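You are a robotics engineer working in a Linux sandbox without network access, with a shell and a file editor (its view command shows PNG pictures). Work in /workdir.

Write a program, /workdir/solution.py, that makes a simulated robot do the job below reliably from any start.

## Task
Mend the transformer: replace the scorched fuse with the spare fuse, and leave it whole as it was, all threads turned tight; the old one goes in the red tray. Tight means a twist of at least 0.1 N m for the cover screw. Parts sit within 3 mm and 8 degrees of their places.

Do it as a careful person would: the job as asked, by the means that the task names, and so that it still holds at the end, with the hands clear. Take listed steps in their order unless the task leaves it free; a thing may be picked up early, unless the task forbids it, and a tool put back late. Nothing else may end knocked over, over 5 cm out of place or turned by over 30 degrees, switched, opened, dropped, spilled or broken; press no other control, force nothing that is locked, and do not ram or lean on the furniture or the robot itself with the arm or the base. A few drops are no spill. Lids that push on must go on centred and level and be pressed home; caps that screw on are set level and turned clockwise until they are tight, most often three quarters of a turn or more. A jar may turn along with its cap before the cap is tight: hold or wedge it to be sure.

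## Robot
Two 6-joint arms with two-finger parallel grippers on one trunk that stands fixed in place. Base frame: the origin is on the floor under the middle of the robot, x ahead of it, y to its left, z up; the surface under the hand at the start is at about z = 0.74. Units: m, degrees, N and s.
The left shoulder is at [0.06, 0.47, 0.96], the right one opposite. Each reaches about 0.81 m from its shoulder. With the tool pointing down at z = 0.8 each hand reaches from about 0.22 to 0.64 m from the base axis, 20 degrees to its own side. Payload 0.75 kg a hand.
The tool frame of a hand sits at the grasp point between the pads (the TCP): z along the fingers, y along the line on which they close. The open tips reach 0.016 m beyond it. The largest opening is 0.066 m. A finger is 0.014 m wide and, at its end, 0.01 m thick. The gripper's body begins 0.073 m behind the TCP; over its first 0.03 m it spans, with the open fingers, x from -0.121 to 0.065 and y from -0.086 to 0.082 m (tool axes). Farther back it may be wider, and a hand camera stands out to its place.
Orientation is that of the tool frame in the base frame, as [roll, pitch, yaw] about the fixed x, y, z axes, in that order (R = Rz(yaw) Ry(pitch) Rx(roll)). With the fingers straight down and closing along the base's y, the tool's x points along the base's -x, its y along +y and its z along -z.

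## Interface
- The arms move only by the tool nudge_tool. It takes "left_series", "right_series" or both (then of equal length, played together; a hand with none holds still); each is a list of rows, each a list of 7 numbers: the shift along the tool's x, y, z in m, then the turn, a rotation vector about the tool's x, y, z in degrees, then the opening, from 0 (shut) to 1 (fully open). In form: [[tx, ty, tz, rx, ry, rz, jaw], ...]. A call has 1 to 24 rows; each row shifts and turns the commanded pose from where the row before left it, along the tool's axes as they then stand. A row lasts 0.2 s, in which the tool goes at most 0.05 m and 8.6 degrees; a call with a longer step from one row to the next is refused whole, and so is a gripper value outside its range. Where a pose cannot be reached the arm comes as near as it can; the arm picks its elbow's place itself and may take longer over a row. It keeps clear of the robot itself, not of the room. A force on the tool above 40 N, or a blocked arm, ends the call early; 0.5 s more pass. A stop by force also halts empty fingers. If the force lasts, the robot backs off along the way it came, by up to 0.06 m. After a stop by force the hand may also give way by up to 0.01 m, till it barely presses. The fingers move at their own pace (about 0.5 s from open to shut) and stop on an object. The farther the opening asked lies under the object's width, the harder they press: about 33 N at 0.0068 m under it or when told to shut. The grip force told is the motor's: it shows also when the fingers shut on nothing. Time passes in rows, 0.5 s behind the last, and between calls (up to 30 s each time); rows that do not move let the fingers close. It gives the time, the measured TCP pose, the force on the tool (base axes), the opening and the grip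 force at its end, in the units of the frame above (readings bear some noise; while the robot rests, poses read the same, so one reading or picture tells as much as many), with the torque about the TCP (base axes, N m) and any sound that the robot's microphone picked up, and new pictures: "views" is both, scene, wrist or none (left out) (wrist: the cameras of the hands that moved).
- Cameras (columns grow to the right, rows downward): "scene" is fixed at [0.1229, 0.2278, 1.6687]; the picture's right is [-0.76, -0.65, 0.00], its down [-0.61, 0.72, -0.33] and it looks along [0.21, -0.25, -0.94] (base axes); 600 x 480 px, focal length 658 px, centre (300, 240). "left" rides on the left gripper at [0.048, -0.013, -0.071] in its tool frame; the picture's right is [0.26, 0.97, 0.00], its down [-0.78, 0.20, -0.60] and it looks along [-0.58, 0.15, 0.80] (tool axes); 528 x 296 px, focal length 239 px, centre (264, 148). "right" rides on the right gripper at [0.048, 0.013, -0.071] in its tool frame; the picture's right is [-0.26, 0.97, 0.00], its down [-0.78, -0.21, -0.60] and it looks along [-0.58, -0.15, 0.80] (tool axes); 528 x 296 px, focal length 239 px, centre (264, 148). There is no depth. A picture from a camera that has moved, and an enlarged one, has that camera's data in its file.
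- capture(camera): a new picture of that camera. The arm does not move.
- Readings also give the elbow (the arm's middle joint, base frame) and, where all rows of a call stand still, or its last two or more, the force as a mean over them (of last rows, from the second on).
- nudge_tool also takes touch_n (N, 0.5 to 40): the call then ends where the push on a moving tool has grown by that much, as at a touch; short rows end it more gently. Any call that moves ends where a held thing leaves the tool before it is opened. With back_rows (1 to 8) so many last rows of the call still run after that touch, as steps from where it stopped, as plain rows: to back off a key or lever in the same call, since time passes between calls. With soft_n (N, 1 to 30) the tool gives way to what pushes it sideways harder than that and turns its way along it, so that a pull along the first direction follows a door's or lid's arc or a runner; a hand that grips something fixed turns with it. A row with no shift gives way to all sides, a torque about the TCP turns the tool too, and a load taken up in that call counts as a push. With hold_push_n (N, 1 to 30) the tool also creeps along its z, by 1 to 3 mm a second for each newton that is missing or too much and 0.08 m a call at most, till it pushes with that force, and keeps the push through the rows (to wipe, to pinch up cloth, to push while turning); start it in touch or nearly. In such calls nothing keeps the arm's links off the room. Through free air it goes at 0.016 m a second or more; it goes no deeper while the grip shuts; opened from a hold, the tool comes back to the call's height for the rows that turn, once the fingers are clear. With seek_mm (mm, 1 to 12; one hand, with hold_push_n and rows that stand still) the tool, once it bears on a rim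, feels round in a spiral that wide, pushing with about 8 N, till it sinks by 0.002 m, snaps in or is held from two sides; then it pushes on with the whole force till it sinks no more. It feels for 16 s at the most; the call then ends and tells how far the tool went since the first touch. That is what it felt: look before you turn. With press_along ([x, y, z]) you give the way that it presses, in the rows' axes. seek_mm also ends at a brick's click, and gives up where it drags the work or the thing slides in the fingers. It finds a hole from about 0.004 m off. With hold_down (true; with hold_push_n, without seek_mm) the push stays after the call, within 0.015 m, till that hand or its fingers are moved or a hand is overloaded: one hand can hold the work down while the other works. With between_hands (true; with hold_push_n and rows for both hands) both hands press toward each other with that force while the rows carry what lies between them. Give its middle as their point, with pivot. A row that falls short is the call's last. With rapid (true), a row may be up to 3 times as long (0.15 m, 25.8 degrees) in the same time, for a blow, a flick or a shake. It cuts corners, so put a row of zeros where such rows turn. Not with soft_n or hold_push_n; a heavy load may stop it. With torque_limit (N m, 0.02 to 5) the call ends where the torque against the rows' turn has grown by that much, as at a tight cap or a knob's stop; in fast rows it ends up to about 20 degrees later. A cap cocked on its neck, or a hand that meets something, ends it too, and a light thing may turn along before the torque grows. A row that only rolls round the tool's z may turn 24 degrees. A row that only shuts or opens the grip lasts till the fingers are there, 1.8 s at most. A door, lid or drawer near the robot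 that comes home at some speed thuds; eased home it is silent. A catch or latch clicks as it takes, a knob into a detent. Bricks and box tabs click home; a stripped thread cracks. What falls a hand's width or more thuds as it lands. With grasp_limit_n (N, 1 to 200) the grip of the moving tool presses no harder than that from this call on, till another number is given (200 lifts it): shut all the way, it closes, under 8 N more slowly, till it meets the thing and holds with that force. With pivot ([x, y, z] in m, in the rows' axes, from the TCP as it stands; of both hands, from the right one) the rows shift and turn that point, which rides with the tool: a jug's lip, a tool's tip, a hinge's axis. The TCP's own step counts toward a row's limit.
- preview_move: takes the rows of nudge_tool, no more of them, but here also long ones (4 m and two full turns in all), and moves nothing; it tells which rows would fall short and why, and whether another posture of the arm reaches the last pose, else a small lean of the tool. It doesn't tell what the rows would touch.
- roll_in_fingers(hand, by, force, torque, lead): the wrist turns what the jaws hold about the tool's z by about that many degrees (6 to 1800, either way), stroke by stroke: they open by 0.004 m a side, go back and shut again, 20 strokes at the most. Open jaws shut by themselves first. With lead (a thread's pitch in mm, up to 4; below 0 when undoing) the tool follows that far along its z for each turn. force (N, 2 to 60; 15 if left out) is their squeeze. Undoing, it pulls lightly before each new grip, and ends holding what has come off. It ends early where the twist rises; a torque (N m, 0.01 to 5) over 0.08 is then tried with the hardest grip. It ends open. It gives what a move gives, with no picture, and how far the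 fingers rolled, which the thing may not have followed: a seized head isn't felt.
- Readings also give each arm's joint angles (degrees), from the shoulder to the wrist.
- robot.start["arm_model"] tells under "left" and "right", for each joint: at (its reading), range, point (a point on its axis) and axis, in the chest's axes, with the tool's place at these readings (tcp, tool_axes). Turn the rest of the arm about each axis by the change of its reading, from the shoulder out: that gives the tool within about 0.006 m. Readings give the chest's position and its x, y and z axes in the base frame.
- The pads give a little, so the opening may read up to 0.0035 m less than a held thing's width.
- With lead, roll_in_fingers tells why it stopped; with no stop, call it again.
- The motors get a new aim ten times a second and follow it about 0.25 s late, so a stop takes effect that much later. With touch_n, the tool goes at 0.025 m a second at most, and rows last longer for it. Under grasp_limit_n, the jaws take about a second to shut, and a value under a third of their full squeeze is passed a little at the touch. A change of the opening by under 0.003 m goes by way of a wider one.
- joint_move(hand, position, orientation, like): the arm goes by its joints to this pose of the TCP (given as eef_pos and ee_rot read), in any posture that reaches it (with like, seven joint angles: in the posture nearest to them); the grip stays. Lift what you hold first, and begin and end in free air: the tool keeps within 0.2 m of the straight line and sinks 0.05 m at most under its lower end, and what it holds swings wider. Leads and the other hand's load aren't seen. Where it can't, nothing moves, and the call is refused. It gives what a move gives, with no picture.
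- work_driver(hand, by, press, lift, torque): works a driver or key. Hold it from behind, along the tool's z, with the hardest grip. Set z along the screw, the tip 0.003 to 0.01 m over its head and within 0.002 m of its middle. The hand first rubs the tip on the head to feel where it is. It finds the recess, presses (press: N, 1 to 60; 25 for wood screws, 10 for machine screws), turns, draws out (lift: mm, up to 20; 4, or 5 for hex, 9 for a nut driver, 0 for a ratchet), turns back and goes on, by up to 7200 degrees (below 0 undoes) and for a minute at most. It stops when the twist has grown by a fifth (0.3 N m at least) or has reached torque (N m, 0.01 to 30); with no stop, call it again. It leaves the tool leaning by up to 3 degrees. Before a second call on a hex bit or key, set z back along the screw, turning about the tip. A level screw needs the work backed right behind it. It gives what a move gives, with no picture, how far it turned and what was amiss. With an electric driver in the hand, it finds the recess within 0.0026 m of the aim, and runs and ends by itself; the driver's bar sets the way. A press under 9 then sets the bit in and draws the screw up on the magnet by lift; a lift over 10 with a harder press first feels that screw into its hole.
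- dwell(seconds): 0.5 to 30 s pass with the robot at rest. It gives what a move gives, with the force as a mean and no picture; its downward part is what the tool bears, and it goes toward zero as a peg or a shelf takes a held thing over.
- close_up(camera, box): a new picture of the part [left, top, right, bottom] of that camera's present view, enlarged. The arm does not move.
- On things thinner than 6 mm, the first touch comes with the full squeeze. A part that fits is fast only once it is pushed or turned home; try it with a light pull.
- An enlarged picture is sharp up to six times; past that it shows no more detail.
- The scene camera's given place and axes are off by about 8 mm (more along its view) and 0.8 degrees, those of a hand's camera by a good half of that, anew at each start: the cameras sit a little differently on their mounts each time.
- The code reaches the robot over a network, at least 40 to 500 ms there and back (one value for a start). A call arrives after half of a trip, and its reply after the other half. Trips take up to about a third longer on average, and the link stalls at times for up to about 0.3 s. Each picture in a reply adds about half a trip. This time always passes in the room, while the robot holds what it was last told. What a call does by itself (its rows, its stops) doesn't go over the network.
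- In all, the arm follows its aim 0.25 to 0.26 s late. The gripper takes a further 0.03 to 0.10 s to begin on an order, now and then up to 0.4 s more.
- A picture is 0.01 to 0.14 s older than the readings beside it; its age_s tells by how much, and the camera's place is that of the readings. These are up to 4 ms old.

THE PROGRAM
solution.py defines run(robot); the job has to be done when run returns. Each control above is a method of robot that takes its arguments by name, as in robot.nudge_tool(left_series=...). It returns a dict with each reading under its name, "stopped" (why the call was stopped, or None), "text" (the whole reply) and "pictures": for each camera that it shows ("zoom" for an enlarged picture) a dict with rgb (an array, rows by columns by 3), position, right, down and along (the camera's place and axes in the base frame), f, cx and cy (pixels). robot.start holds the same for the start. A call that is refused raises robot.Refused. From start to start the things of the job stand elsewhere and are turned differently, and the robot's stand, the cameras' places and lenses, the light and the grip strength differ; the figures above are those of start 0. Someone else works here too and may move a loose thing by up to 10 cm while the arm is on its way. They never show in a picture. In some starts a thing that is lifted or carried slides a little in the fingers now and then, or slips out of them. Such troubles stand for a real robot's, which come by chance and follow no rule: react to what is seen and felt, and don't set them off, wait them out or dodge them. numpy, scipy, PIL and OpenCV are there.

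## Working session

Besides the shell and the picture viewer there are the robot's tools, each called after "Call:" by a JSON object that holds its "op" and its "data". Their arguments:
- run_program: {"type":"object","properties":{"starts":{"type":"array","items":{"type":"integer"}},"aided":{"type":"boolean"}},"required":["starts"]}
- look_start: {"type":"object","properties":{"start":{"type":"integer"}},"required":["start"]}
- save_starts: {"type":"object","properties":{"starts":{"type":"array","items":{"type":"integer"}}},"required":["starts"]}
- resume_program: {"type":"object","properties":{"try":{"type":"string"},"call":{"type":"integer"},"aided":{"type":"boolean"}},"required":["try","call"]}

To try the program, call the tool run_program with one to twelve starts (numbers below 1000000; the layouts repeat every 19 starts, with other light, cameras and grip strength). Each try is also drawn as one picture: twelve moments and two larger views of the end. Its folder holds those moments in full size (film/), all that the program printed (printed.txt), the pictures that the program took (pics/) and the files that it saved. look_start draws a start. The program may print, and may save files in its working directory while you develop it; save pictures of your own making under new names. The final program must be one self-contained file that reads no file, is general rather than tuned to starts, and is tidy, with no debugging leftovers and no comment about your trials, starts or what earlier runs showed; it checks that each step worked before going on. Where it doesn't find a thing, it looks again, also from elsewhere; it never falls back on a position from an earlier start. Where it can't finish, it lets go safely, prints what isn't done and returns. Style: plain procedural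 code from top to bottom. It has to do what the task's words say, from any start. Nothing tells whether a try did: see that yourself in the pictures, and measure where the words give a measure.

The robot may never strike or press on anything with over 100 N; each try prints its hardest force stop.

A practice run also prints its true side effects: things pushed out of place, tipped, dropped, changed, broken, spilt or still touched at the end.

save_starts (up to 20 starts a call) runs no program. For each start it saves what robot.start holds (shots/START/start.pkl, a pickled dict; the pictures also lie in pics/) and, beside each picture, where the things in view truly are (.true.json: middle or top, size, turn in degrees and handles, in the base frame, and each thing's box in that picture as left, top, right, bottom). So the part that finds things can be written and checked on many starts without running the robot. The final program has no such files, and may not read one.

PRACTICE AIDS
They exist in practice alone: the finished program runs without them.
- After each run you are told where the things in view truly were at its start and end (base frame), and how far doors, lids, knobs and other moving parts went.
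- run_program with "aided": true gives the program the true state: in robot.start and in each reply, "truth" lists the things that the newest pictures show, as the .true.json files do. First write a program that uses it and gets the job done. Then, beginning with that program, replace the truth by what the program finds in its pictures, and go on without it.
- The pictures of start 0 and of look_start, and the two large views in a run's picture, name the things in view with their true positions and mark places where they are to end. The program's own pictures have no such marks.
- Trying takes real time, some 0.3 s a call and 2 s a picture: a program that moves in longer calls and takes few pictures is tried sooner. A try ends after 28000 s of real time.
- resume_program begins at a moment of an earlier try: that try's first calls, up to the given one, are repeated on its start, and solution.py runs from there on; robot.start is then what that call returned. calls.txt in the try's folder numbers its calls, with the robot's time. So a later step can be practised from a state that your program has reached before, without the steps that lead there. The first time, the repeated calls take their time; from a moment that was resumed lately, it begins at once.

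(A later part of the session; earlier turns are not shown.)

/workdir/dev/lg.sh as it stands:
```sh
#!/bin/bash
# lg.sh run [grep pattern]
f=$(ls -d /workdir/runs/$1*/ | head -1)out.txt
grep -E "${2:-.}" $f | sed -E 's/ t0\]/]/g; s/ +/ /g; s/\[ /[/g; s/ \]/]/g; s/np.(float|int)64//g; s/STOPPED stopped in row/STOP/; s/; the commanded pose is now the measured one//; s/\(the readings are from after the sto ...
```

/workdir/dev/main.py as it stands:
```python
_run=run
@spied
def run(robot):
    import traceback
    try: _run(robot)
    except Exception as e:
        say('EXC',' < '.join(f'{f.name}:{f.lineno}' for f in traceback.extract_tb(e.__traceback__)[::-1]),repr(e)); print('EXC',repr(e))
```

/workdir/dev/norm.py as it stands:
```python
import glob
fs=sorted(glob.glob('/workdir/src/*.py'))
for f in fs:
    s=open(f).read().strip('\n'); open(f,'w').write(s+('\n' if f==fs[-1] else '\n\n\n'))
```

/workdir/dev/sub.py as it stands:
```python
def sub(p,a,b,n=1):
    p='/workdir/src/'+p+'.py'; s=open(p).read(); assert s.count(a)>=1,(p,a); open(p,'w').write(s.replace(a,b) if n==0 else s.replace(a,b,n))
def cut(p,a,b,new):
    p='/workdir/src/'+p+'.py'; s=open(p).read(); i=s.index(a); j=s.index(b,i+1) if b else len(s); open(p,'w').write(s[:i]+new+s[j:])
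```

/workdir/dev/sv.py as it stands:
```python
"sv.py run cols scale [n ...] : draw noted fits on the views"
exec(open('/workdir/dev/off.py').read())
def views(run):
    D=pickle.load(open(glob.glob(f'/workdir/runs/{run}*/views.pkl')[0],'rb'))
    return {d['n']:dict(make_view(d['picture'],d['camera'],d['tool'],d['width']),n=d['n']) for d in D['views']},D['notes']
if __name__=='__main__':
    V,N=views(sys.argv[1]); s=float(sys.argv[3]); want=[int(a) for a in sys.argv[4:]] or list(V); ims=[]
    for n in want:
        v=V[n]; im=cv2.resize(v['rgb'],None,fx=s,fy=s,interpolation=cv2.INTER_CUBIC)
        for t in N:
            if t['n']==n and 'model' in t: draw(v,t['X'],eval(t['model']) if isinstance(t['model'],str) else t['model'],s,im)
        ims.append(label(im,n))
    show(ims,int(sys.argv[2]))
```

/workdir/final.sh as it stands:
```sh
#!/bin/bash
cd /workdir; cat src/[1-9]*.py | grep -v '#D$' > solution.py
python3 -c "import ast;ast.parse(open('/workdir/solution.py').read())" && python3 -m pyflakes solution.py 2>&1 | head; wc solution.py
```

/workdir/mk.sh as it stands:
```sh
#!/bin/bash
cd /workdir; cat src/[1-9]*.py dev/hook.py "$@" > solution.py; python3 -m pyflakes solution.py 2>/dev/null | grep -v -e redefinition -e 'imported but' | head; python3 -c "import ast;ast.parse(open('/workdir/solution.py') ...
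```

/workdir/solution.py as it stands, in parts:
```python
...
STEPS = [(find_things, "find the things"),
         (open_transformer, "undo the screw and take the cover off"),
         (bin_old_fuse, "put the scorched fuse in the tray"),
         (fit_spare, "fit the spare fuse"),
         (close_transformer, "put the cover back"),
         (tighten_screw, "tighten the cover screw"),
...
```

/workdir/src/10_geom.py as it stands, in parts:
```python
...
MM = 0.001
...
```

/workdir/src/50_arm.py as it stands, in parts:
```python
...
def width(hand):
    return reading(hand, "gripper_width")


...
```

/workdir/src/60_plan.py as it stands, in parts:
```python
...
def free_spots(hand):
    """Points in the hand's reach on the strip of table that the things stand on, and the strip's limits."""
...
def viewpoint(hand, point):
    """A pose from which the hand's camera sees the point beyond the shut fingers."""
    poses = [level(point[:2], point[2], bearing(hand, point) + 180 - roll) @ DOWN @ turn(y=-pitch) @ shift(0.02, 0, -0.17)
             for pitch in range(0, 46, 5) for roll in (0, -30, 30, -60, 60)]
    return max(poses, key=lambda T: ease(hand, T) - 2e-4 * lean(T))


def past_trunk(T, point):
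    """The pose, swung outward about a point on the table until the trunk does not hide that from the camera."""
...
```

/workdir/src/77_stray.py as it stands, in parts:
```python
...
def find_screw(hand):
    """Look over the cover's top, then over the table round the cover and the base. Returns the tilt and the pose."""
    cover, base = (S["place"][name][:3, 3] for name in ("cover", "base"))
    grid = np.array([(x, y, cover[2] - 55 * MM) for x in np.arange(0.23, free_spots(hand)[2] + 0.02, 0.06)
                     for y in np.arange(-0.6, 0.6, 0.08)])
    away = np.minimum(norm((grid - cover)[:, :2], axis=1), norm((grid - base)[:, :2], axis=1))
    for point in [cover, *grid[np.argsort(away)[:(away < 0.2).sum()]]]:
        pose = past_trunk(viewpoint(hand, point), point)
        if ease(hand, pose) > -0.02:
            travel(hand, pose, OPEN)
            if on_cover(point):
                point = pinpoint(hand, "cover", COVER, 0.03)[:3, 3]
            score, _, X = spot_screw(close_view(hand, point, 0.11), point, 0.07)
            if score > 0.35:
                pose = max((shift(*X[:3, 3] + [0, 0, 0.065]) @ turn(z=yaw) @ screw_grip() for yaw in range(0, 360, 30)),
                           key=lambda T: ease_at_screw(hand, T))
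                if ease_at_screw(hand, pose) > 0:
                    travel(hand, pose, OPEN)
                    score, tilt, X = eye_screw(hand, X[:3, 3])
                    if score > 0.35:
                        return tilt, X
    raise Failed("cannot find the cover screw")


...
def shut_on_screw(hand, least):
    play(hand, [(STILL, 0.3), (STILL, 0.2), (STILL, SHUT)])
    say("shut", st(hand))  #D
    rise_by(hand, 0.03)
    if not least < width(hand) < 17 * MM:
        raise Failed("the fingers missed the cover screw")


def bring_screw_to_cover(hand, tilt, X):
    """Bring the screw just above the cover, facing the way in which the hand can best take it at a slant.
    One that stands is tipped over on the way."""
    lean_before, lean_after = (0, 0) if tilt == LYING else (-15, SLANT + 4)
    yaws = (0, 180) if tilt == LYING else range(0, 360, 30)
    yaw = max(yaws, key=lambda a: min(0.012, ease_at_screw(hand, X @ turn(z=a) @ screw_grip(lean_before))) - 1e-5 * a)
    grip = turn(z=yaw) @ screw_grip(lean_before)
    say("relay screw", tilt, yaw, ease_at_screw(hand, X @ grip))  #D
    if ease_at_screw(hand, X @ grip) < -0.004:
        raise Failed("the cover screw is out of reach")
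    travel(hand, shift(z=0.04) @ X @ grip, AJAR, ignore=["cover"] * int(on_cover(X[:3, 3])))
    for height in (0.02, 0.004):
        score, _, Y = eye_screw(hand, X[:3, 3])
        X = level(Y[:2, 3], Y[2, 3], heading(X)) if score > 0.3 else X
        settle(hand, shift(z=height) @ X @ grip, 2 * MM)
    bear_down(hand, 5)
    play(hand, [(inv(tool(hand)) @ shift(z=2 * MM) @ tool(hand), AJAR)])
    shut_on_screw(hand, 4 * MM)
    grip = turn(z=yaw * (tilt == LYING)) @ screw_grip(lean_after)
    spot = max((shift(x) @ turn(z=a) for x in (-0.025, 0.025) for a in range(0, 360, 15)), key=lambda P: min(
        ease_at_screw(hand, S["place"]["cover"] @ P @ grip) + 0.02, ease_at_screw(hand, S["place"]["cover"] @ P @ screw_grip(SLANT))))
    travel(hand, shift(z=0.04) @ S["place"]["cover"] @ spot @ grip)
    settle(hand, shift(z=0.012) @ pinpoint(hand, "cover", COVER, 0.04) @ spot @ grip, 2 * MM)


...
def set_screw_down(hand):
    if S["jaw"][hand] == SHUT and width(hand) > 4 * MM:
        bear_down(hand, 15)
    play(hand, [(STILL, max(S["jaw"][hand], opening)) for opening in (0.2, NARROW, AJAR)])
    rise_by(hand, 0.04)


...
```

```bash
cd /workdir && for s in 100 108 111; do echo == $s; cut -c1-150 runs/052_start$s/printed.txt | head -8; grep -n -i -B2 -A1 'left the tool' runs/052_start$s/calls.txt | cut -c1-200 | head -8; done; sed -n 1,226p src/50_arm.py
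```

```text
== 100
open_transformer: the cover slipped out of the fingers
== 108
open_transformer: the cover slipped out of the fingers
close_transformer: the cover screw is not to be seen
close_transformer: the cover screw is not to be seen
close_transformer: the cover screw is not to be seen
close_transformer: the cover screw is not to be seen
close_transformer: the cover screw is not to be seen
close_transformer: the cover screw is not to be seen
Not done: put the cover back; tighten the cover screw; leave the transformer facing as it did
== 111
fit_spare: the base is not where it was
fit_spare: the spare fuse did not snap in
close_transformer: the cover slipped out of the fingers
# ---------------------------------------------------------------- the arms

JOINTS = [0, 1, 3, 4, 5, 6]
SLACK = np.radians([0.22, 1.65, 0.5, 0.15, 0.3, 0.22])  # how far friction lets each joint's aim reverse unanswered
OPEN, AJAR, NARROW, SHUT = 1.0, 0.4, 0.3, 0.0
TIPS = 16 * MM  # from the TCP to the fingertips


def reading(hand, name):
    return S["now"][f"{hand}_{name}"]


def read_pose(hand):
    return frame(Rotation.from_euler("xyz", reading(hand, "ee_rot"), degrees=True).as_matrix(), reading(hand, "eef_pos"))


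def tool(hand):
    """The tool's pose, corrected for what is known of the joints' zero errors."""
    return advanced(read_pose(hand), jacobian(hand) @ S["zero"][hand])


def width(hand):
    return reading(hand, "gripper_width")


def push(hand):
    """The upward force on the tool."""
    return reading(hand, "force")[2]


def heard(word):
    return any(word in line for line in S["sounds"])


def shoulder(hand):
    return np.array(S["model"][hand]["point"][1]) + S["now"]["chest position"]


def bearing(hand, point):
    """The direction from the shoulder to a point (degrees)."""
    d = point[:2] - shoulder(hand)[:2]
    return np.degrees(np.arctan2(d[1], d[0]))


def wrist_roll(hand, T):
    """The last joint's angle at this pose of the tool."""
    return wrap(180 + bearing(hand, T[:3, 3]) - heading(T))


def stretch(hand, T):
    """How far the wrist is from the shoulder; the arm is straight at 0.61 m."""
    return norm(at(T, [0, 0, -0.2]) - shoulder(hand))


def within_reach(hand, T, limit=0.575):
    """The pose, leaned outward about the TCP as far as it takes to reach it."""
    a = np.radians(bearing(hand, T[:3, 3]))
    for angle in range(0, 46):
        leaned = frame(turn(angle * np.sin(a), -angle * np.cos(a))[:3, :3] @ T[:3, :3], T[:3, 3])
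        if stretch(hand, leaned) <= limit:
            break
    return leaned


def jacobian(hand):
    model, T, points, axes = S["model"][hand], np.eye(4), [], []
    for j in JOINTS:
        point, axis = np.array(model["point"][j]), unit(np.array(model["axis"][j]))
        points.append(at(T, point))
        axes.append(T[:3, :3] @ axis)
        T = T @ shift(*point) @ turn(*axis * (reading(hand, "joint angles")[j] - model["at"][j])) @ shift(*-point)
    return np.r_[np.cross(axes, at(T, model["tcp"]) - np.array(points)).T, np.transpose(axes)]


def gap(A, B):
    """From pose A to pose B, in the base frame's axes."""
    return np.r_[B[:3, 3] - A[:3, 3], rotvec(B[:3, :3] @ A[:3, :3].T)]


def advanced(T, d):
    return frame(rot(d[3:]) @ T[:3, :3], T[:3, 3] + d[:3])


def between(A, B, step=0.04, degrees=8.0):
    """Poses from A (left out) to B, no farther apart than a row may go."""
    d = gap(A, B)
    n = max(1, int(np.ceil(max(norm(d[:3]) / step, np.degrees(norm(d[3:])) / degrees))))
    return [advanced(A, d * k / n) for k in range(1, n + 1)]


def play(hand, path, **options):
    """Run through (pose, opening) pairs, the poses being relative to the hand's present aim.
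    Returns why the arm stopped early, or None."""
    T, rows = np.eye(4), []
    for B, opening in path:
        x = untwist(inv(T) @ B)
        row = np.r_[x[:3].round(4), np.degrees(x[3:]).round(1)]
        T = T @ twist(np.r_[row[:3], np.radians(row[3:])])
        rows.append([*map(float, row), round(float(opening), 3)])
    S["sounds"] = []
    for i in range(0, len(rows), 24):
        S["now"] = S["robot"].nudge_tool(**{hand + "_series": rows[i:i + 24]}, **options)
        S["jaw"][hand] = rows[i:i + 24][-1][6]
        S["sounds"] += [line for line in S["now"]["text"].split("\n") if "heard" in line]
        shorts(hand)  #D
        if S["now"]["stopped"]:
            say("STOPPED", S["now"]["stopped"])  #D
            break
    return S["now"]["stopped"]


def set_jaws(hand, opening, rows=2, **options):
    return play(hand, [(np.eye(4), opening)] * rows, **options)


def move(hand, goal, opening=None, via=(), step=0.04, rest=1, take_up=1.0, **options):
    """Take the hand from where it is measured to be to the goal, making up for the joints' friction."""
    opening = S["jaw"][hand] if opening is None else opening
    start, J = read_pose(hand), jacobian(hand)
    stations = [start] + [advanced(T, -J @ S["zero"][hand]) for T in (*via, goal)]
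    last = stations[-2]
    wanted = np.linalg.solve(J, gap(last, stations[-1]))
    extra = (np.sign(wanted) * SLACK / 2 - S["slack"][hand]) * np.clip(abs(wanted) / np.radians(0.1), 0, 1) * take_up
    stations[-1] = advanced(stations[-1], J @ extra)
    if not via and abs(extra[1]) > SLACK[1] / 3:
        stations.insert(1, advanced(start, J @ extra))
    poses = [T for A, B in zip(stations, stations[1:]) for T in between(A, B, step)]
    stopped = play(hand, [(inv(start) @ T, opening) for T in poses + poses[-1:] * rest], **options)
    done = np.linalg.solve(J, gap(last, read_pose(hand)))
    note(move=np.degrees([S["slack"][hand], wanted, extra, done]), hand=hand, stretch=stretch(hand, start), F=reading(hand, "force"))  #D
    slack = np.clip(S["slack"][hand] + wanted + extra - done, -SLACK / 2, SLACK / 2)
    S["slack"][hand] = np.where(abs(done) > np.radians(0.3), np.sign(done) * SLACK / 2, slack)
    return stopped


def creep(hand, goal, opening=None, step=3 * MM, **options):
    """A short move that leaves out the two joints that scatter most; the tool leans a little instead."""
    J, joints, axes = jacobian(hand), [1, 3, 4, 5], [0, 1, 2, 5]
    turns = np.linalg.solve(J[np.ix_(axes, joints)], gap(tool(hand), goal)[axes])
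    leaning = advanced(tool(hand), J[:, joints] @ turns)
    return move(hand, leaning if lean(inv(goal) @ leaning) < 1.5 else goal, opening, step=step, **options)


def settle(hand, goal, within=1 * MM, tries=3, opening=None):
    """Close in on the goal in free air; the height counts half."""
    for _ in range(tries):
        d = gap(tool(hand), goal)
        if norm(d[:3] * [1, 1, 0.5]) < within and norm(d[3:]) < np.radians(0.8):
            break
        move(hand, goal, opening, take_up=1.0 if norm(d[:3]) > 5 * MM else 0.7)


def sink(hand, goal, within=1 * MM, tries=4):
    """Close in on the goal without ever going up, so that the shoulder stays ready to press down."""
    for _ in range(tries):
        d = gap(tool(hand), goal)
        if norm(d[:2]) < within and d[2] > -1.5 * MM:
            break
        creep(hand, shift(z=min(0.0, -0.4 * MM - d[2])) @ goal, step=1.5 * MM)


def drag(hand, name, distance, **options):
    """Draw the thing that the fingers bear on away from the trunk; returns the shift made. The soft arm trails
    under the load, so its aim runs ahead and is taken back in the end."""
    start, aimed = tool(hand), 0.0

    def slide(length):
        T = tool(hand)
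        play(hand, [(inv(T) @ B, S["jaw"][hand]) for B in between(T, shift(length) @ T, 2.5 * MM)], **options)
        return length

    for _ in range(5):
        left = distance - gap(start, tool(hand))[0]
        if left > 3 * MM:
            aimed += slide(min(left, 0.015))
            say("drawn", gap(start, tool(hand)) * K, st(hand))  #D
    made = gap(start, tool(hand))[:2]
    slide(0.7 * (made[0] - aimed))
    S["drawn"][name] = S["drawn"].get(name, 0.0) + made[0]
    return shift(*made)


def hand_view(hand, picture=None):
    picture = picture or S["robot"].capture(camera=hand)["pictures"][hand]
    return make_view(picture, tool(hand) @ S["mount"][hand], tool(hand), width(hand))


def close_view(hand, point, size):
    """An enlarged picture about a point, at least size (m) high."""
    C = at(inv(tool(hand) @ S["mount"][hand]), point)
    lens = S["lens"][hand]
    full = np.array([lens["cx"], lens["cy"]])
    half = full * np.clip(size / 2 * lens["f"] / C[2] / full[1], 1 / 6, 1)
    middle = np.clip(pixels(lens, C), half, 2 * full - half)
    box = [int(round(b)) for b in (*(middle - half), *(middle + half))]
    return hand_view(hand, S["robot"].close_up(camera=hand, box=box)["pictures"]["zoom"])


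def straighten(hand, X):
    """X is the seen pose of a thing that stands level: put its lean down to the wrist's zero errors."""
    before, axes = tool(hand), jacobian(hand)[3:5, 3:5]
    error = np.cross(X[:3, 2], [0, 0, 1])[:2]
    S["zero"][hand][3:5] += np.linalg.solve(axes.T @ axes + 0.01 * np.eye(2), axes.T @ error)
    S["skew"][hand] = jacobian(hand) @ S["zero"][hand]
    X = tool(hand) @ inv(before) @ X
    return level(X[:2, 3], X[2, 3], heading(X))


def locate(view, model, guess, radius, tilt=1.0, heave=4 * MM):
    """Search round the guess, then fit; a weak fit is tried again from places nearby.
    Returns the pose and the share of its edges found."""
    def best(starts):
        spread = [max(radius, 4 * MM)] * 2 + [heave, tilt, tilt, 4]
        return max((fit([view], model, X, spread) for X in starts), key=lambda f: f[1])

    X, share = best([search(view, model, guess, radius, (-4, 0, 4))[0], guess])
    if share < 0.8:
        near = level(X[:2, 3], guess[2, 3], heading(guess))
        Y, better = best([near @ shift(x * MM, 0, z * heave) for x in (-5, 0, 5) for z in (-1.2, 0, 1.2)])
        if better > share + 0.05:
            say("better", share, better, off(X, Y))  #D
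            X, share = Y, better
    say("locate", share, off(guess, X)); note(model=model, X=X)  #D
    return X, share
```

```bash
cd /workdir && for r in runs/05[345]_start*; do b=$(basename $r); grep -q -E 'over hole|slant' $r/out.txt || continue; echo == $b; dev/lg.sh $b 'slant \.?0?\.0 |shut|over hole|sought' 175 | sed -E 's/Tz=[^ ]* //; s/\[cover.*\] y/cov y/'; done | cut -c1-160
```

```text
== 054_start19
218 t400 shut F=[-6.2, 8.8, 2.8] w=9.5 
247 t446 slant .0 [-.8 .8 1.3 -. .1 -.7] F=[1.7, -3.8, -4.5] w=26.3 
249 t448 shut F=[1.5, -3.4, .5] w=9.4 
277 t494 slant .0 [.3 .3 .4 .3 -.1 .4] F=[2.2, -3.2, 2.6] w=26.0 
279 t496 shut F=[1.7, -1.0, 4.5] w=9.5 
292 t522 over hole [.39 -.18] [.67 -.27 -.51] F=[-1.2, 2.2, 1.9] w=9.6 [screw [.355, .222, .801] y151 t1] cov y-87]
294 t532 sought [-1.31 .81 -2.44] F=[8.8, -8.2, 6.4] w=9.6 [screw [.347, .217, .8] y151 t1] cov y-89]
298 t538 over hole [-.02 -.15] [.19 -.37 1.73] F=[1.2, -.3, 3.2] w=9.6 [screw [.347, .22, .803] y149 t1] cov y-89]
300 t551 sought [.57 -.6 -2.38] F=[-10.1, 8.7, 8.1] w=9.6 [screw [.351, .232, .8] y150 t1] cov y-87]
307 t561 over hole [-.04 -.02] [.2 .33 1.47] F=[-6.7, 6.2, -.7] w=9.6 [screw [.35, .232, .803] y151 t1] cov y-87]
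309 t573 sought [-1.19 .63 -2.49] F=[-.6, -1.0, 5.8] w=9.5 [screw [.342, .228, .8] y151 t1] cov y-88]
== 054_start20
199 t334 slant .0 [-.1 . 1.1 -.4 -.2 .1] F=[-6.2, -8.3, 2.2] w=25.9 
201 t336 shut F=[-3.5, -3.0, 2.8] w=9.9 
213 t356 over hole [-1.03 -.37] [.55 -.01 2.3] F=[1.2, .4, 1.9] w=9.9 [screw [.307, -.143, .804] y158 t8] cov y-12]
215 t372 sought [-2.2 .98 -3.04] F=[-9.4, -5.4, 4.3] w=9.8 [screw [.307, -.139, .799] y159 t5] cov y-10]
== 054_start28
193 t314 slant .0 [.5 -.5 -.5 . -. -.] F=[7.0, 1.9, -5.0] w=26.7 
195 t315 shut F=[11.0, 1.9, .1] w=9.6 
206 t332 over hole [.36 -.48] [-.54 -.06 2.24] F=[-8.2, -3.6, 2.1] w=9.6 [screw [.419, -.256, .803] y-155 t5] cov y-93]
208 t341 sought [-.89 4.14 -4.95] F=[-8.3, -3.0, .9] w=9.7 [screw [.422, -.254, .797] y-153 t26] cov y-93]
== 055_start19
218 t392 shut F=[2.4, -3.7, -.1] w=9.5 
250 t443 slant .0 [-.1 .4 .2 . .1 .2] F=[-4.2, 5.8, 4.5] w=26.2 
252 t445 shut F=[-4.5, 7.4, 4.2] w=9.5 
261 t460 over hole [-.55 -1.19] [.34 -.17 2.81] F=[1.0, .2, 5.0] w=9.5 [screw [.351, .222, .803] y-40 t14] cov y-87]
263 t463 sought [.03 -.75 2.57] F=[-.2, .5, 5.5] w=9.5 [screw [.351, .222, .803] y-40 t14] cov y-87]
269 t471 over hole [-.03 .] [.08 -.17 3.27] F=[2.0, -1.6, 2.6] w=9.4 [screw [.35, .222, .803] y-39 t13] cov y-87]
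271 t479 sought [.18 -1.7 -3.43] F=[-3.3, 1.2, .0] w=9.4 [screw [.346, .22, .797] y-40 t13] cov y-89]
== 055_start21
210 t408 shut F=[2.9, 1.4, .0] w=9.8 
242 t467 slant .0 [-.3 -1. -.5 .3 -. .] F=[-1.1, .9, 1.5] w=26.7 
244 t470 shut F=[-1.0, .4, .5] w=9.6 
255 t494 over hole [-.59 -1.38] [1.04 .6 1.48] F=[-.9, .6, 7.8] w=9.6 [screw [.291, -.329, .803] y-85 t2] cov y-100]
257 t496 sought [-12.63 -.69 1.7] F=[-2.0, .5, 7.3] w=9.5 [screw [.291, -.33, .803] y-85 t2] cov y-100]
263 t505 over hole [-.09 -.05] [-.1 -.25 2.56] F=[.7, .2, 4.3] w=9.5 [screw [.293, -.318, .804] y-84 t1] cov y-100]
294 t573 slant .0 [-.7 2.2 .5 -.4 .2 .2] F=[2.7, 5.7, -5.3] w=26.0 
296 t576 shut F=[2.6, 4.6, -.1] w=9.7 
327 t642 shut F=[4.4, .6, 2.4] w=9.3 
354 t693 slant .0 [-.8 -.2 .5 -.2 -.5 -.] F=[-1.5, -.5, 6.7] w=25.7 
356 t695 shut F=[-2.9, .9, 5.4] w=9.6 
366 t714 over hole [-.68 -.62] [-.04 -.46 1.82] F=[-2.1, .8, 1.1] w=9.6 [screw [.299, -.34, .805] y-40 t18] cov y-103]
368 t716 sought [-6.81 .64 .46] F=[-3.6, -2.0, 8.1] w=9.6 [screw [.298, -.34, .803] y-40 t18] cov y-103]
373 t725 over hole [-.1 -.19] [.45 -.21 1.05] F=[-6.8, -1.4, 4.4] w=9.6 [screw [.301, -.33, .803] y-40 t18] cov y-103]
375 t743 sought [-3.06 -4.27 -2.8] F=[3.6, -3.0, 8.3] w=9.5 [screw [.296, -.329, .802] y-30 t47] cov y-104]
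399 t788 slant .0 [.4 .1 -. -.1 .1 -.3] F=[-3.1, -1.1, 6.1] w=25.8 
401 t791 shut F=[-2.3, .1, 4.1] w=9.4 
411 t812 over hole [-.58 -.05] [-.08 .53 -.12] F=[-3.8, .0, .9] w=9.5 [screw [.281, -.351, .804] y127 t2] cov y-103]
413 t814 sought [-.64 .49 -.5] F=[-3.5, -.9, 7.6] w=9.5 [screw [.28, -.351, .803] y127 t2] cov y-103]
417 t821 over hole [.25 -.04] [.06 .72 1.17] F=[1.1, -.1, 3.5] w=9.5 [screw [.28, -.351, .805] y126 t2] cov y-103]
419 t841 sought [-2.35 .15 -5.19] F=[-9.0, -2.0, 6.1] w=9.5 [screw [.279, -.347, .798] y126 t2] cov y-101]
== 055_start22
194 t328 shut F=[1.6, 1.4, .4] w=9.3 
222 t367 slant .0 [.8 .6 .3 -.1 .1 .5] F=[-7.6, -1.6, 9.2] w=25.7 
224 t368 shut F=[-2.9, -.8, 5.8] w=0.0 
250 t405 slant .0 [-.2 .7 -.2 -.3 .1 .1] F=[-3.2, -4.9, 2.4] w=25.7 
252 t407 shut F=[-1.5, .4, 2.0] w=9.3 
264 t425 over hole [-1.16 .59] [.72 -1.31 -.45] F=[-5.0, -1.1, 4.1] w=9.3 [screw [.325, -.297, .803] y119 t10] cov y-110]
266 t428 sought [.2 .52 -1.19] F=[-6.3, -.6, 6.4] w=9.3 [screw [.325, -.297, .803] y119 t9] cov y-110]
274 t438 over hole [.2 .73] [.9 -3.12 3.15] F=[4.1, -.5, -5.2] w=9.3 [screw [.329, -.298, .807] y119 t9] cov y-110]
276 t457 sought [-7.06 .27 -4.7] F=[8.7, 2.3, 5.2] w=9.4 [screw [.332, -.306, .802] y127 t46] cov y-111]
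301 t501 shut F=[3.6, 2.3, 1.4] w=3.0 
== 055_start25
263 t475 shut F=[-1.1, -.6, .3] w=9.6 
293 t527 slant .0 [-.2 .2 -.9 -.1 . -.1] F=[3.4, 2.5, -6.6] w=26.5 
295 t529 shut F=[3.2, 2.7, .2] w=9.6 
306 t549 over hole [-.17 .31] [.1 -.02 -1.34] F=[-3.7, .5, 2.1] w=9.6 [screw [.338, -.448, .803] y-119 t1] cov y-89]
308 t551 sought [.1 .09 -5.96] F=[-2.1, -.6, 3.2] w=9.6 [screw [.337, -.448, .798] y-119 t1] cov y-89]
```

```bash
cd /workdir && cat src/70_screw.py | sed -n 1,75p; grep -n -A12 'def screw_astray' src/*.py | cut -d- -f3- | head -20; grep -n -E 'SCREW|HEAD' src/20_models.py
```

```text
# ---------------------------------------------------------------- the cover screw

STILL = np.eye(4)
PITCH, THREAD = 1 * MM, 6 * MM  # the lead of a turn, and how far the screw goes into its post
TIGHT = 0.1  # N m


def over_screw(hand, roll, height=0.0):
    """The fingertips at this height above the cover, round the screw, with the wrist at this angle."""
    point = S["place"]["cover"][:3, 3]
    return level(point[:2], point[2] + TIPS + height, 180 + bearing(hand, point) - roll) @ DOWN


def stroke_range(hand):
    """The wrist angles between which the gripper swings clear of the screwdriver."""
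    rolls = np.arange(-160, 161, 10)
    space = np.array([min(0.045, room(arm_points(hand, over_screw(hand, r)), ["cover", "base"])) for r in rolls])
    options = [(space[i:i + n + 1].min() + 1e-3 * n - 2e-5 * abs(rolls[i] + 5 * n), rolls[i], rolls[i + n])
               for n in (24, 21, 15, 12) for i in range(len(rolls) - n)]
    say("stroke range", max(options))  #D
    return max(options)[1:]


def spin(degrees, opening, step=22, start=STILL):
    n = int(np.ceil(abs(degrees) / step))
    return [(start @ turn(z=degrees * k / n), opening) for k in range(1, n + 1)]


def sight_screw(hand):
    """Place the cover's middle by the screw's head, and note the angle of its cross.
    Returns how far the head has moved since the last look, both against the cover and against the table."""
    place = S["place"]["cover"][:2, 3]
    cover = pinpoint(hand, "cover", COVER, 0.006, heave=0.01 * MM)
    view, X, offset = find_head(hand, cover, S["rise"], S["rise"] > 4 * MM)
    remember("cover", cover @ shift(*offset))
    before, S["offset"], S["cross"] = S.get("offset", offset), offset, cross_angle(view, X)
    say("sight", offset * 1e3, S["cross"], tr("screw"))  #D
    return min(norm(offset - before), norm(S["place"]["cover"][:2, 3] - place))


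def come_to_screw(hand, roll):
    """Bring the hand over the screw and set the open fingertips on the cover, since touch tells its height best."""
    travel(hand, over_screw(hand, roll, 0.045), OPEN)
    pinpoint(hand, "cover", COVER, 0.012, square_up=True, heave=1 * MM)
    move(hand, over_screw(hand, roll, 0.02), AJAR)
    sight_screw(hand)
    move(hand, over_screw(hand, roll, 5 * MM), step=0.01)
    play(hand, [(STILL, AJAR)] * 9, hold_push_n=2)
    error = tool(hand)[2, 3] - over_screw(hand, roll)[2, 3]
    say("feel", error * 1e3, st(hand))  #D
    remember("cover", shift(z=np.clip(error, -5 * MM, 5 * MM)) @ S["place"]["cover"])
    play(hand, [(shift(z=-0.014), AJAR), (shift(z=-0.028), AJAR)])
    S["slack"][hand][1] = -SLACK[1] / 2
    sight_screw(hand)


def grip_head(hand, roll):
    """Lower the fingertips round the head to just above the cover and shut them; False if they miss."""
    goal = over_screw(hand, roll, 1 * MM + max(0.0, S["rise"] - 2 * MM) / 3)
    settle(hand, shift(z=9 * MM) @ goal, 2 * MM, 2)
    for k in range(4):
        creep(hand, goal, take_up=1.0 if k == 0 else 0.5)
        miss = -gap(tool(hand), goal)
        say("land", off(goal, tool(hand))[:3], st(hand))  #D
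        if norm(miss[:2]) < (1.2 if S["rise"] > 5 * MM else 2) * MM and (miss[2] < 0.5 * MM or push(hand) > 9):
            break
    if norm(miss[:2]) > 4 * MM or miss[2] > 2.5 * MM:
        return False
    play(hand, [(STILL, 0.3), (STILL, 0.2), (STILL, SHUT)])
    return 7.5 * MM < width(hand) < 13 * MM


def wrench(hand, roll, degrees, step=22, **options):
    """Turn the screw once by the wrist (clockwise above 0), let go and wind back. Returns how far the
    fingers turned with the head between them, and whether the twist stopped them."""
src/65_look.py:169:def screw_astray(hand, rise):
    """Whether the loose screw has tipped over or left its hole."""
    try:
        return norm(inspect_screw(hand, rise)[1]) > 3 * MM
    except ScrewUnseen:
        return True


44:HEAD = [solid(np.r_[prism(5.5, 2.2, 2.8), prism(4, 2.8, 4)], "metal")]  # of the cover screw, less its mirroring side
45:SCREW = [solid(np.r_[prism(5.5, -2, 0.8), prism(4, 0.8, 2)], "metal"), solid(prism(2.9, -14, -2), "metal")]
```

```bash
cd /workdir && python3 dev/sv.py 055_start24 3 0.62 236 238 243 271 273 285
```

```text
(no output)
```

View /workdir/tmp/v.png

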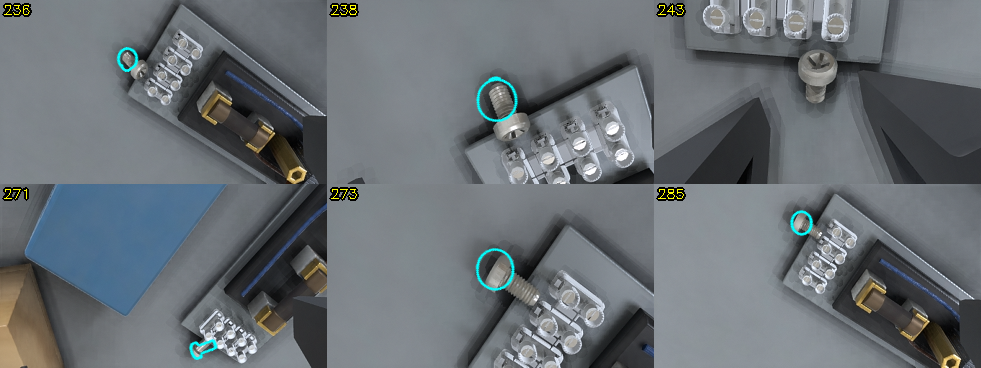

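```bash
cd /workdir && python3 - <<'E'
import sys; sys.path.insert(0,'dev')
from sub import *
sub('77_stray','shut_on_screw(hand, 4 * MM)','shut_on_screw(hand, 2 * MM)')
sub('77_stray','width(hand) > 4 * MM:\n        bear_down','width(hand) > 2 * MM:\n        bear_down')
sub('77_stray','X @ grip) < -0.004:','X @ grip) < -0.012:')
sub('77_stray','''    grid = np.array([(x, y, cover[2] - 55 * MM) for x in np.arange(0.23, free_spots(hand)[2] + 0.02, 0.06)
                     for y in np.arange(-0.6, 0.6, 0.08)])
''','''    far = free_spots(hand)[2] + 0.02
    grid = np.array([(x, y, cover[2] - 55 * MM) for x in np.arange(0.23, far + 0.06, 0.06) for y in np.arange(-0.6, 0.6, 0.08)])
''')
sub('77_stray','''        pose = past_trunk(viewpoint(hand, point), point)
''','''        pose = past_trunk(viewpoint(hand, np.minimum(point, [far, 1, 1])), point)
''')
E
cat src/65_look.py | sed -n 1,170p
```

```text
# ---------------------------------------------------------------- keeping track of the things

def scene_view():
    picture = S["robot"].capture(camera="scene")["pictures"]["scene"]
    axes = Rotation.from_matrix(np.c_[picture["right"], picture["down"], picture["along"]]).as_matrix()
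    return make_view(picture, frame(axes, picture["position"]))


def remember(name, X):
    """Note a thing's place; the base goes with a seated cover, and the spare with its rest.
    If the base turns out to face the other way, so does the cover that came off it."""
    if name == "base" and abs(wrap(heading(X) - heading(S["place"]["base"]))) > 90:
        S["place"]["cover"] = S["place"]["cover"] @ turn(z=180)
    S["place"][name] = X
    if name == "cover" and S["where"]["cover"] == "base":
        S["place"]["base"] = X
    if name == "rest" and S["where"]["spare"] == "rest":
        S["place"]["spare"] = X
    return X


def recognise(name, views):
    """Note where the views show the thing; False if they do not."""
    seen = [sighting for view in views for sighting in sightings(view, name)]
    if name in FUSES:
        seen = [(score, X) for score, X in seen if room(X[None, :3, 3], [*FUSES, "rest"]) > 0]
    score, X = max(seen, key=lambda s: s[0], default=(0.0, None))
    say("recognise", name, sorted((round(s[0], 2) for s in seen), reverse=True)[:6], X if X is None else X[:3, 3])  #D
    if score < 0.5:
        return False
    note(model=THINGS[name]["model"], X=X)  #D
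    middle = np.mean([Y[:3, 3] for s, Y in seen if s > 0.7 * score and norm(Y[:2, 3] - X[:2, 3]) < 0.06], 0)
    yaw, period = heading(X), THINGS[name]["period"]
    if name in S["place"]:
        yaw += period * round((heading(S["place"][name]) - yaw) / period)
    remember(name, level(middle[:2], middle[2], yaw))
    return True


OVERVIEWS = ((0.3, 1.08, 22, (0.32, 0.12)), (0.36, 1.02, 30, (0.42, 0.2)))


def overview(x, z, pitch, ys):
    """Views of the whole table from the fixed camera and from every free hand."""
    clear_hands()
    views = [scene_view()]
    for hand in [hand for hand in HANDS if hand not in S["load"]]:
        shots = []
        for y in ys:
            pose = shift(x, y if hand == "left" else -y, z) @ turn(y=pitch) @ turn(z=180) @ DOWN
            travel(hand, within_reach(hand, pose), OPEN)
            shots.append((S["robot"].capture(camera=hand)["pictures"][hand], tool(hand)))
        if hand not in S["mount"]:
            pictures = [S["robot"].start["pictures"][hand]] + [picture for picture, _ in shots]
            mount, share = max((calibrate(some, hand, width(hand)) for some in (pictures, pictures[1:2], pictures[2:])),
                               key=lambda f: round(f[1], 1))
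            say("mount", hand, share, off(nominal_mount(hand), mount))  #D
            if share < 0.7:
                raise Failed(f"the {hand} camera does not show the fingertips clearly")
            S["mount"][hand] = mount
        views += [make_view(picture, T @ S["mount"][hand], T, width(hand)) for picture, T in shots]
        stand_by(hand)
    return views


def survey(names):
    """Look the table over until all these things are found."""
    for sweep in OVERVIEWS:
        views = overview(*sweep)
        names = [name for name in names if not recognise(name, views)]
        if not names:
            return
    raise Failed("cannot find the " + " or the ".join(names))


def approach(hand, name, grip):
    """Bring the open hand over the thing, following it if it has been moved."""
    for height, back in ((0.1, 0.04), (0.14, 0.07), (0.08, 0.01), (0.12, 0.09)):
        before = S["place"][name]
        pose = past_trunk(shift(z=height) @ before @ grip @ shift(x=back), before[:3, 3])
        travel(hand, within_reach(hand, pose), OPEN)
        if not recognise(name, [hand_view(hand)]):
            survey([name])
        elif norm(S["place"][name][:2, 3] - before[:2, 3]) < 0.05:
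            return
    raise Failed(f"cannot get a good look at the {name}")


def pinpoint(hand, name, model, radius, view=None, square_up=False, heave=4 * MM):
    """Fix the pose of a thing from close by. With square_up it also serves as a level for the wrist."""
    X, share = locate(view or hand_view(hand), model, S["place"][name], radius, 3.0 if square_up else 0.5, heave)
    if share < (0.47 if radius > 0.006 else 0.3):
        raise Failed(f"the {name} is not where it was")
    return remember(name, straighten(hand, X) if square_up else level(X[:2, 3], X[2, 3], heading(X)))


def look_at_tray(hand):
    """Find the tray from close by, following it if it has been moved; returns the view."""
    for _ in range(4):
        before = S["place"]["tray"][:3, 3]
        travel(hand, viewpoint(hand, before), ignore=FUSES)
        view = hand_view(hand)
        if not recognise("tray", [view]):
            survey(["tray"])
        elif norm(S["place"]["tray"][:2, 3] - before[:2]) < 0.05:
            return view
    raise Failed("cannot get a good look at the tray")


def tray_filled(view):
    """Whether a patch of the tray's floor as large as a good part of a fuse is not red."""
    floor = np.array([[x, y, -19] for x in range(-48, 49, 2) for y in range(-33, 34, 2)]) * MM
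    uv = project(view, at(S["place"]["tray"], floor))
    colour = sample(view["colour"], uv[in_sight(view, uv)])
    redness = colour[:, 0] / colour[:, 1].clip(0.02)
    say("tray filled", 4 * (redness < 0.62 * np.median(redness)).sum(), tr("scorched", "tray"))  #D
    return 4 * (redness < 0.62 * np.median(redness)).sum() > 50


def head_edges(view, X, model):
    points, normals = silhouette(view, inv(view["camera"]) @ X, model[0], 3.0)
    seen = in_sight(view, project(view, at(X, points)))
    return points[seen], normals[seen], np.tile([1, 0], (seen.sum(), 1))


def find_head(hand, cover, rise, loose):
    """An enlarged view of the screw's head, its pose there, and how far it lies from the cover's middle
    if taken to stand this high. A loose screw, out of its thread, may lean."""
    view = close_view(hand, at(cover, [0, 0, rise]), 0.036)
    grid = np.arange(-9, 10, 3) * MM
    spread = [3 * MM, 3 * MM, 4 * MM, *[12 if loose else 0.1] * 2, 0.1]
    fits = [fit([view], HEAD, cover @ shift(x, y, rise), spread, (5, 3, 2, 2), head_edges)
            for x in grid for y in grid if np.hypot(x, y) < 10 * MM]
    X, share = max(fits, key=lambda f: f[1])
    note(model=HEAD, X=X, guess=cover @ shift(z=rise), loose=loose, share=share)  #D
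    if share < 0.4:
        raise ScrewUnseen("the cover screw is not to be seen")
    head = ground(view, project(view, at(X, [0, 0, 3 * MM])), cover[2, 3] + rise + 3 * MM)
    return view, X, at(inv(cover), head)[:2]


def cross_angle(view, X):
    """The angle of the cross in the screw's head against the cover, from 0 to 90 degrees."""
    angles = np.radians(np.arange(0, 360, 3))
    star = np.array([[[r * np.cos(a), r * np.sin(a), 4 * MM] for a in angles] for r in np.arange(1.2, 2.9, 0.4) * MM])
    best = (-9.0, 0)
    for x in np.linspace(-0.6, 0.6, 5) * MM:
        for y in np.linspace(-0.6, 0.6, 5) * MM:
            light = np.log(sample(view["traits"], project(view, at(X, star + [x, y, 0])))[..., 1] + 0.05).mean(0)
            depth = np.minimum(np.roll(light, 11), np.roll(light, -11)) - light
            arms = sum(np.roll(depth, k) for k in (-2, -1, 0, 1, 2)).reshape(4, 30).mean(0)
            best = max(best, (arms.max(), 3 * arms.argmax()))
    return best[1]


def inspect_screw(hand, rise):
    """Look at the screw from along the cover. Returns how high its head stands if it is upright,
    and how far it leans out if it stands as high as expected."""
    grip = best_grip(hand, "cover", COVER_GRIP, ["base"])
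    travel(hand, within_reach(hand, S["place"]["cover"] @ shift(z=0.045) @ grip @ shift(x=0.045), 0.588), OPEN)
    cover = pinpoint(hand, "cover", COVER, 0.012, square_up=True)
    view, _, offset = find_head(hand, cover, rise + 0.8 * MM, rise > 4 * MM)
    ray = np.r_[offset, rise + 3.8 * MM] - at(inv(cover), view["camera"][:3, 3])
    height = rise - ray[2] * (offset @ ray[:2]) / (ray[:2] @ ray[:2])
    say("inspect", height * 1e3, offset * 1e3, tr("screw", "cover"))  #D
    return height, offset


def screw_astray(hand, rise):
    """Whether the loose screw has tipped over or left its hole."""
```

```bash
cd /workdir && ./mk.sh dev/g9.py dev/main.py && cat >> dev/g11.py <<'E'
STEPS[1]=STEPS[1]
E
rm dev/g11.py; grep -c . solution.py
```

```text
1809
```

Call:
{"op": "run_program", "data": {"starts": [22,27,30,31], "aided": true}}

```text
start 22: the program ran to its end; ended at 947 s after 580 calls; force stops 0; side effects: none; picture: runs/057_start22/film.png
truly, at the start (base frame, m): transformer base middle [0.349, -0.131, 0.768], turned -126.0 degrees; blue transformer cover middle [0.357, -0.12, 0.772], turned -126.0 degrees; spare fuse middle [0.291, 0.144, 0.764], turned -82.0 degrees; cover screw middle [0.357, -0.12, 0.796], turned -126.0 degrees; red tray top [0.392, 0.099, 0.744], turned -173.0 degrees; orange screwdriver middle [0.461, -0.312, 0.85], turned -128.0 degrees; red tray middle [0.392, 0.099, 0.752], turned -173.0 degrees; wooden fuse rest middle [0.294, 0.127, 0.751], turned -82.0 degrees; wooden tool stand middle [0.465, -0.307, 0.773], turned -122.0 degrees; transformer leaflet middle [0.66, -0.127, 0.873], turned -97.0 degrees
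truly, at the end (base frame, m): transformer base middle [0.338, -0.137, 0.768], turned -129.0 degrees; blue transformer cover middle [0.348, -0.126, 0.772], turned -129.0 degrees; spare fuse middle [0.323, -0.155, 0.772], turned -129.0 degrees; cover screw middle [0.347, -0.126, 0.796], turned -58.0 degrees; scorched fuse middle [0.395, 0.098, 0.749], turned 178.0 degrees; red tray top [0.392, 0.099, 0.744], turned -173.0 degrees; orange screwdriver middle [0.461, -0.312, 0.85], turned -128.0 degrees; wooden tool stand middle [0.465, -0.307, 0.773], turned -122.0 degrees; wooden fuse rest middle [0.294, 0.127, 0.751], turned -82.0 degrees; red tray middle [0.392, 0.099, 0.752], turned -173.0 degrees; cream cord switch middle [0.47, 0.6, 0.748], turned -20.0 degrees
close_transformer: the cover screw is not to be seen

start 27: the program ran to its end; ended at 982 s after 587 calls; force stops 1, the hardest at 40 N; side effects: none; picture: runs/057_start27/film.png
truly, at the start (base frame, m): transformer base middle [0.295, -0.054, 0.768], turned -95.0 degrees; blue transformer cover middle [0.296, -0.04, 0.772], turned -95.0 degrees; spare fuse middle [0.425, 0.104, 0.764], turned -76.0 degrees; cover screw middle [0.296, -0.04, 0.796], turned -95.0 degrees; red tray top [0.412, -0.072, 0.744], turned 70.0 degrees; orange screwdriver middle [0.376, -0.316, 0.85], turned -84.0 degrees; wooden tool stand middle [0.375, -0.311, 0.773], turned -78.0 degrees; red tray middle [0.412, -0.072, 0.752], turned 70.0 degrees; wooden fuse rest middle [0.43, 0.087, 0.751], turned -76.0 degrees; transformer leaflet middle [0.74, -0.047, 0.873], turned -85.0 degrees
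truly, at the end (base frame, m): transformer base middle [0.296, -0.047, 0.768], turned -100.0 degrees; blue transformer cover middle [0.299, -0.034, 0.772], turned -100.0 degrees; spare fuse middle [0.292, -0.069, 0.772], turned -100.0 degrees; cover screw middle [0.298, -0.033, 0.796], turned 49.0 degrees; scorched fuse middle [0.416, -0.067, 0.749], turned -130.0 degrees; red tray top [0.412, -0.072, 0.744], turned 70.0 degrees; orange screwdriver middle [0.376, -0.316, 0.85], turned -84.0 degrees; wooden tool stand middle [0.375, -0.311, 0.773], turned -78.0 degrees; wooden fuse rest middle [0.428, 0.086, 0.751], turned -75.0 degrees; red tray middle [0.412, -0.072, 0.752], turned 70.0 degrees
close_transformer: the cover screw is not to be seen

start 30: the program ran to its end; ended at 1007 s after 551 calls; force stops 0; side effects: none; picture: runs/057_start30/film.png
truly, at the start (base frame, m): transformer base middle [0.451, -0.101, 0.768], turned -116.0 degrees; blue transformer cover middle [0.457, -0.089, 0.772], turned -116.0 degrees; spare fuse middle [0.34, 0.084, 0.764], turned -98.0 degrees; cover screw middle [0.457, -0.089, 0.796], turned -116.0 degrees; red tray top [0.321, -0.056, 0.744], turned 91.0 degrees; orange screwdriver middle [0.464, -0.275, 0.85], turned -129.0 degrees; wooden tool stand middle [0.467, -0.271, 0.773], turned -123.0 degrees; wooden fuse rest middle [0.339, 0.066, 0.751], turned -98.0 degrees; red tray middle [0.321, -0.056, 0.752], turned 91.0 degrees; transformer leaflet middle [0.695, -0.025, 0.873], turned -73.0 degrees
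truly, at the end (base frame, m): transformer base middle [0.445, -0.108, 0.768], turned -117.0 degrees; blue transformer cover middle [0.452, -0.095, 0.772], turned -117.0 degrees; spare fuse middle [0.435, -0.128, 0.772], turned -117.0 degrees; cover screw middle [0.451, -0.095, 0.796], turned -8.0 degrees; scorched fuse middle [0.327, -0.054, 0.749], turned -120.0 degrees; red tray top [0.321, -0.056, 0.744], turned 91.0 degrees; orange screwdriver middle [0.464, -0.275, 0.85], turned -129.0 degrees; wooden tool stand middle [0.467, -0.271, 0.773], turned -123.0 degrees; wooden fuse rest middle [0.336, 0.066, 0.751], turned -97.0 degrees; red tray middle [0.321, -0.056, 0.752], turned 91.0 degrees
open_transformer: the cover slipped out of the fingers
close_transformer: the cover slipped out of the fingers

start 31: the program ran to its end; ended at 1276 s after 788 calls; force stops 2, the hardest at 40 N; side effects: none; picture: runs/057_start31/film.png
truly, at the start (base frame, m): blue transformer cover middle [0.24, -0.211, 0.772], turned -82.0 degrees; spare fuse middle [0.319, 0.141, 0.764], turned -111.0 degrees; red tray top [0.351, -0.036, 0.744], turned -117.0 degrees; red tray middle [0.351, -0.036, 0.752], turned -117.0 degrees; orange screwdriver middle [0.404, -0.3, 0.85], turned -73.0 degrees; wooden fuse rest middle [0.313, 0.124, 0.751], turned -111.0 degrees; wooden tool stand middle [0.402, -0.295, 0.773], turned -67.0 degrees; transformer leaflet middle [0.609, -0.085, 0.873], turned -93.0 degrees
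truly, at the end (base frame, m): transformer base middle [0.244, -0.215, 0.768], turned -82.0 degrees; blue transformer cover middle [0.243, -0.202, 0.772], turned -82.0 degrees; cover screw middle [0.243, -0.201, 0.796], turned 64.0 degrees; scorched fuse middle [0.35, -0.027, 0.749], turned -128.0 degrees; red tray top [0.352, -0.034, 0.744], turned -117.0 degrees; orange screwdriver middle [0.404, -0.3, 0.85], turned -73.0 degrees; wooden tool stand middle [0.402, -0.295, 0.773], turned -67.0 degrees; wooden fuse rest middle [0.313, 0.124, 0.751], turned -111.0 degrees
close_transformer: the cover screw is not to be seen
close_transformer: the cover is not where it was
close_transformer: the cover is not where it was
```

```bash
cd /workdir && for r in 057_start31 055_start21; do echo == $r; dev/lg.sh $r '.' 170 | grep -B4 'cover is not where' | sed -E 's/Tz=[^ ]* //' | cut -c1-150; done; echo; dev/lg.sh 057_start30 'TROUBLE|LOST|MARK' 200 | cut -c1-200
```

```text
== 057_start31
457 t726 shut F=[-2.8, 2.4, .1] w=9.9 
458 t727 insert 315 .039 30.906
458 t727 travel right [.29 -.43 .85] z .86 room .023
461 t734 locate .052 [27.6 -5.4 . .4 -. 3.1]
464 t742 TROUBLE close_transformer the cover is not where it was [cover [.306, -.44, .767] y-171] [base [.244, -.22, .768] y-80] [screw [.275, -.442, 
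--
482 t771 recognise cover [(0.9)] [.27 -.49 .78]
482 t771 travel right [.23 -.5 .82] z .86 room .023
484 t774 better .076 .163 [-4.3 .1 -3.6 .4 .3 -1.9]
484 t774 locate .163 [-14.1 -14. -3. 1.3 .6 2.3]
484 t774 TROUBLE close_transformer the cover is not where it was [cover [.306, -.44, .767] y-171] [base [.244, -.22, .768] y-80] [screw [.275, -.442, 
== 055_start21
263 t505 over hole [-.09 -.05] [-.1 -.25 2.56] F=[.7, .2, 4.3] w=9.5 [screw [.293, -.318, .804] y-84 t1] [cover [.286, -.356, .767] y-100]
264 t522 STOP 8 (right hand): it sank and bears again, or is held from two sides
264 t522 ['the right tool went since the first touch: [.001, -.0055, -.0055]']
265 t522 locate .315 [6.7 -12.4 . . . -3.]
268 t530 TROUBLE _restore the cover is not where it was [cover [.297, -.361, .767] y-104] [base [.3, -.186, .768] y-86] [screw [.304, -.325, .799] y43
--
296 t576 shut F=[2.6, 4.6, -.1] w=9.7 
297 t577 insert 30 .037 88.733
297 t577 travel right [.32 -.35 .84] z .86 room .023
299 t582 locate .447 [-.1 -1.9 -. -. 1.1 -5.2]
302 t590 TROUBLE _restore the cover is not where it was [cover [.299, -.359, .767] y-104] [base [.3, -.186, .768] y-86] [screw [.309, -.354, .803] y-2

0 t0 MARK find_things
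15 t32 MARK open_transformer
130 t265 TROUBLE open_transformer the cover slipped out of the fingers [cover [.454, -.09, .772] y-118] [base [.447, -.103, .768] y-117] [screw [.454, -.09, .802] y-29] [spare [.34, .084, .764] y-98 t
183 t349 LOST [.53 -.14 .74] .02 [screw [.529, -.136, .748] y-36] [cover [.313, -.237, .767] y-103] [base [.443, -.106, .768] y-118]
183 t349 MARK bin_old_fuse
208 t390 MARK fit_spare
276 t508 MARK close_transformer
384 t705 TROUBLE close_transformer the cover slipped out of the fingers [cover [.315, -.234, .767] y-104] [base [.443, -.107, .768] y-118] [screw [.316, -.233, .791] y43] [spare [.433, -.127, .772] y-
441 t784 MARK tighten_screw
548 t999 MARK turn_back
```

```bash
cd /workdir && python3 dev/norm.py; ./final.sh; python3 dev/lint.py; awk 'length>120{print FILENAME":"FNR": "length}' solution.py | wc -l; awk 'length>120' solution.py; head -24 solution.py
```

```text
python3.13: No module named pyflakes
 2089 12619 93821 solution.py
unused top ['run']
{'zero': 9, 'jaw': 9, 'mount': 6, 'ground': 3, 'skew': 3, 'misses': 5, 'seat height': 3, 'robot': 9, 'home': 4, 'model': 13, 'trunk': 3, 'drawn': 4, 'origin': 4, 'lens': 2, 'at work': 6, 'offset': 2, 'place': 83, 'tipped': 4, 'where': 25, 'load': 36, 'rise': 25, 'facing': 2, 'screw in doubt': 4, 'cross': 3, 'slack': 6, 'now': 8, 'snapped': 4, 'sounds': 4, 'hand': 3}
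max line 134 triple blank 0
11
        return (total > 1.25 * cv2.medianBlur((25 * total).clip(0, 255).astype(np.uint8), 51) / 25) & (abs(r - b) < 0.06)
    return frame(Rotation.from_euler("xyz", reading(hand, "ee_rot"), degrees=True).as_matrix(), reading(hand, "eef_pos"))
BODY = np.array([[*scale * (a + t * (b - a)), -z] for a, b in zip(OUTLINE, np.roll(OUTLINE, 1, 0)) for t in (0, 0.33, 0.67)
    grid = np.array([(x, y) for x in np.arange(max(near + 0.02, 0.26), far - 0.02, 0.01) for y in np.arange(-0.5, 0.5, 0.015)])
    poses = [level(point[:2], point[2], bearing(hand, point) + 180 - roll) @ DOWN @ turn(y=-pitch) @ shift(0.02, 0, -0.17)
    hole = cv2.dilate((near & (light < 0.6 * np.percentile(light[near], 70))).astype(np.uint8), np.ones((7, 7), np.uint8))
    grid = np.array([(x, y, cover[2] - 55 * MM) for x in np.arange(0.23, far + 0.06, 0.06) for y in np.arange(-0.6, 0.6, 0.08)])
        ease_at_screw(hand, S["place"]["cover"] @ P @ grip) + 0.02, ease_at_screw(hand, S["place"]["cover"] @ P @ screw_grip(SLANT))))
    yaw = max(range(0, 360, 15), key=lambda a: ease_at_screw(hand, S["place"]["cover"] @ turn(z=a) @ shift(z=0.006) @ inv(held)))
    X, share = max((fit([view], PLAIN_FUSE, guess @ shift(x * MM, 0, z * MM), [3 * MM, 0.4 * MM, 3 * MM, 0.1, 5, 1], (5, 3, 2, 2))
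                    for x in range(-12, 13, 4) for z in (0, -3)), key=lambda f: f[1] - 10 * norm(f[0][:3, 3] - guess[:3, 3]))
"""Replace the transformer's scorched fuse with the spare one and close it again."""
import cv2
import numpy as np
from scipy.spatial import ConvexHull
from scipy.spatial.transform import Rotation

TABLE = 0.74
MM = 0.001
HANDS = ("left", "right")
FUSES = ("spare", "scorched")
S = {}  # the robot, its newest readings and what is known of the table

inv = np.linalg.inv
norm = np.linalg.norm


class Failed(Exception):
    """A step could not be completed."""


class ScrewUnseen(Failed):
    """The head of the cover screw does not show at the cover's hole."""
```

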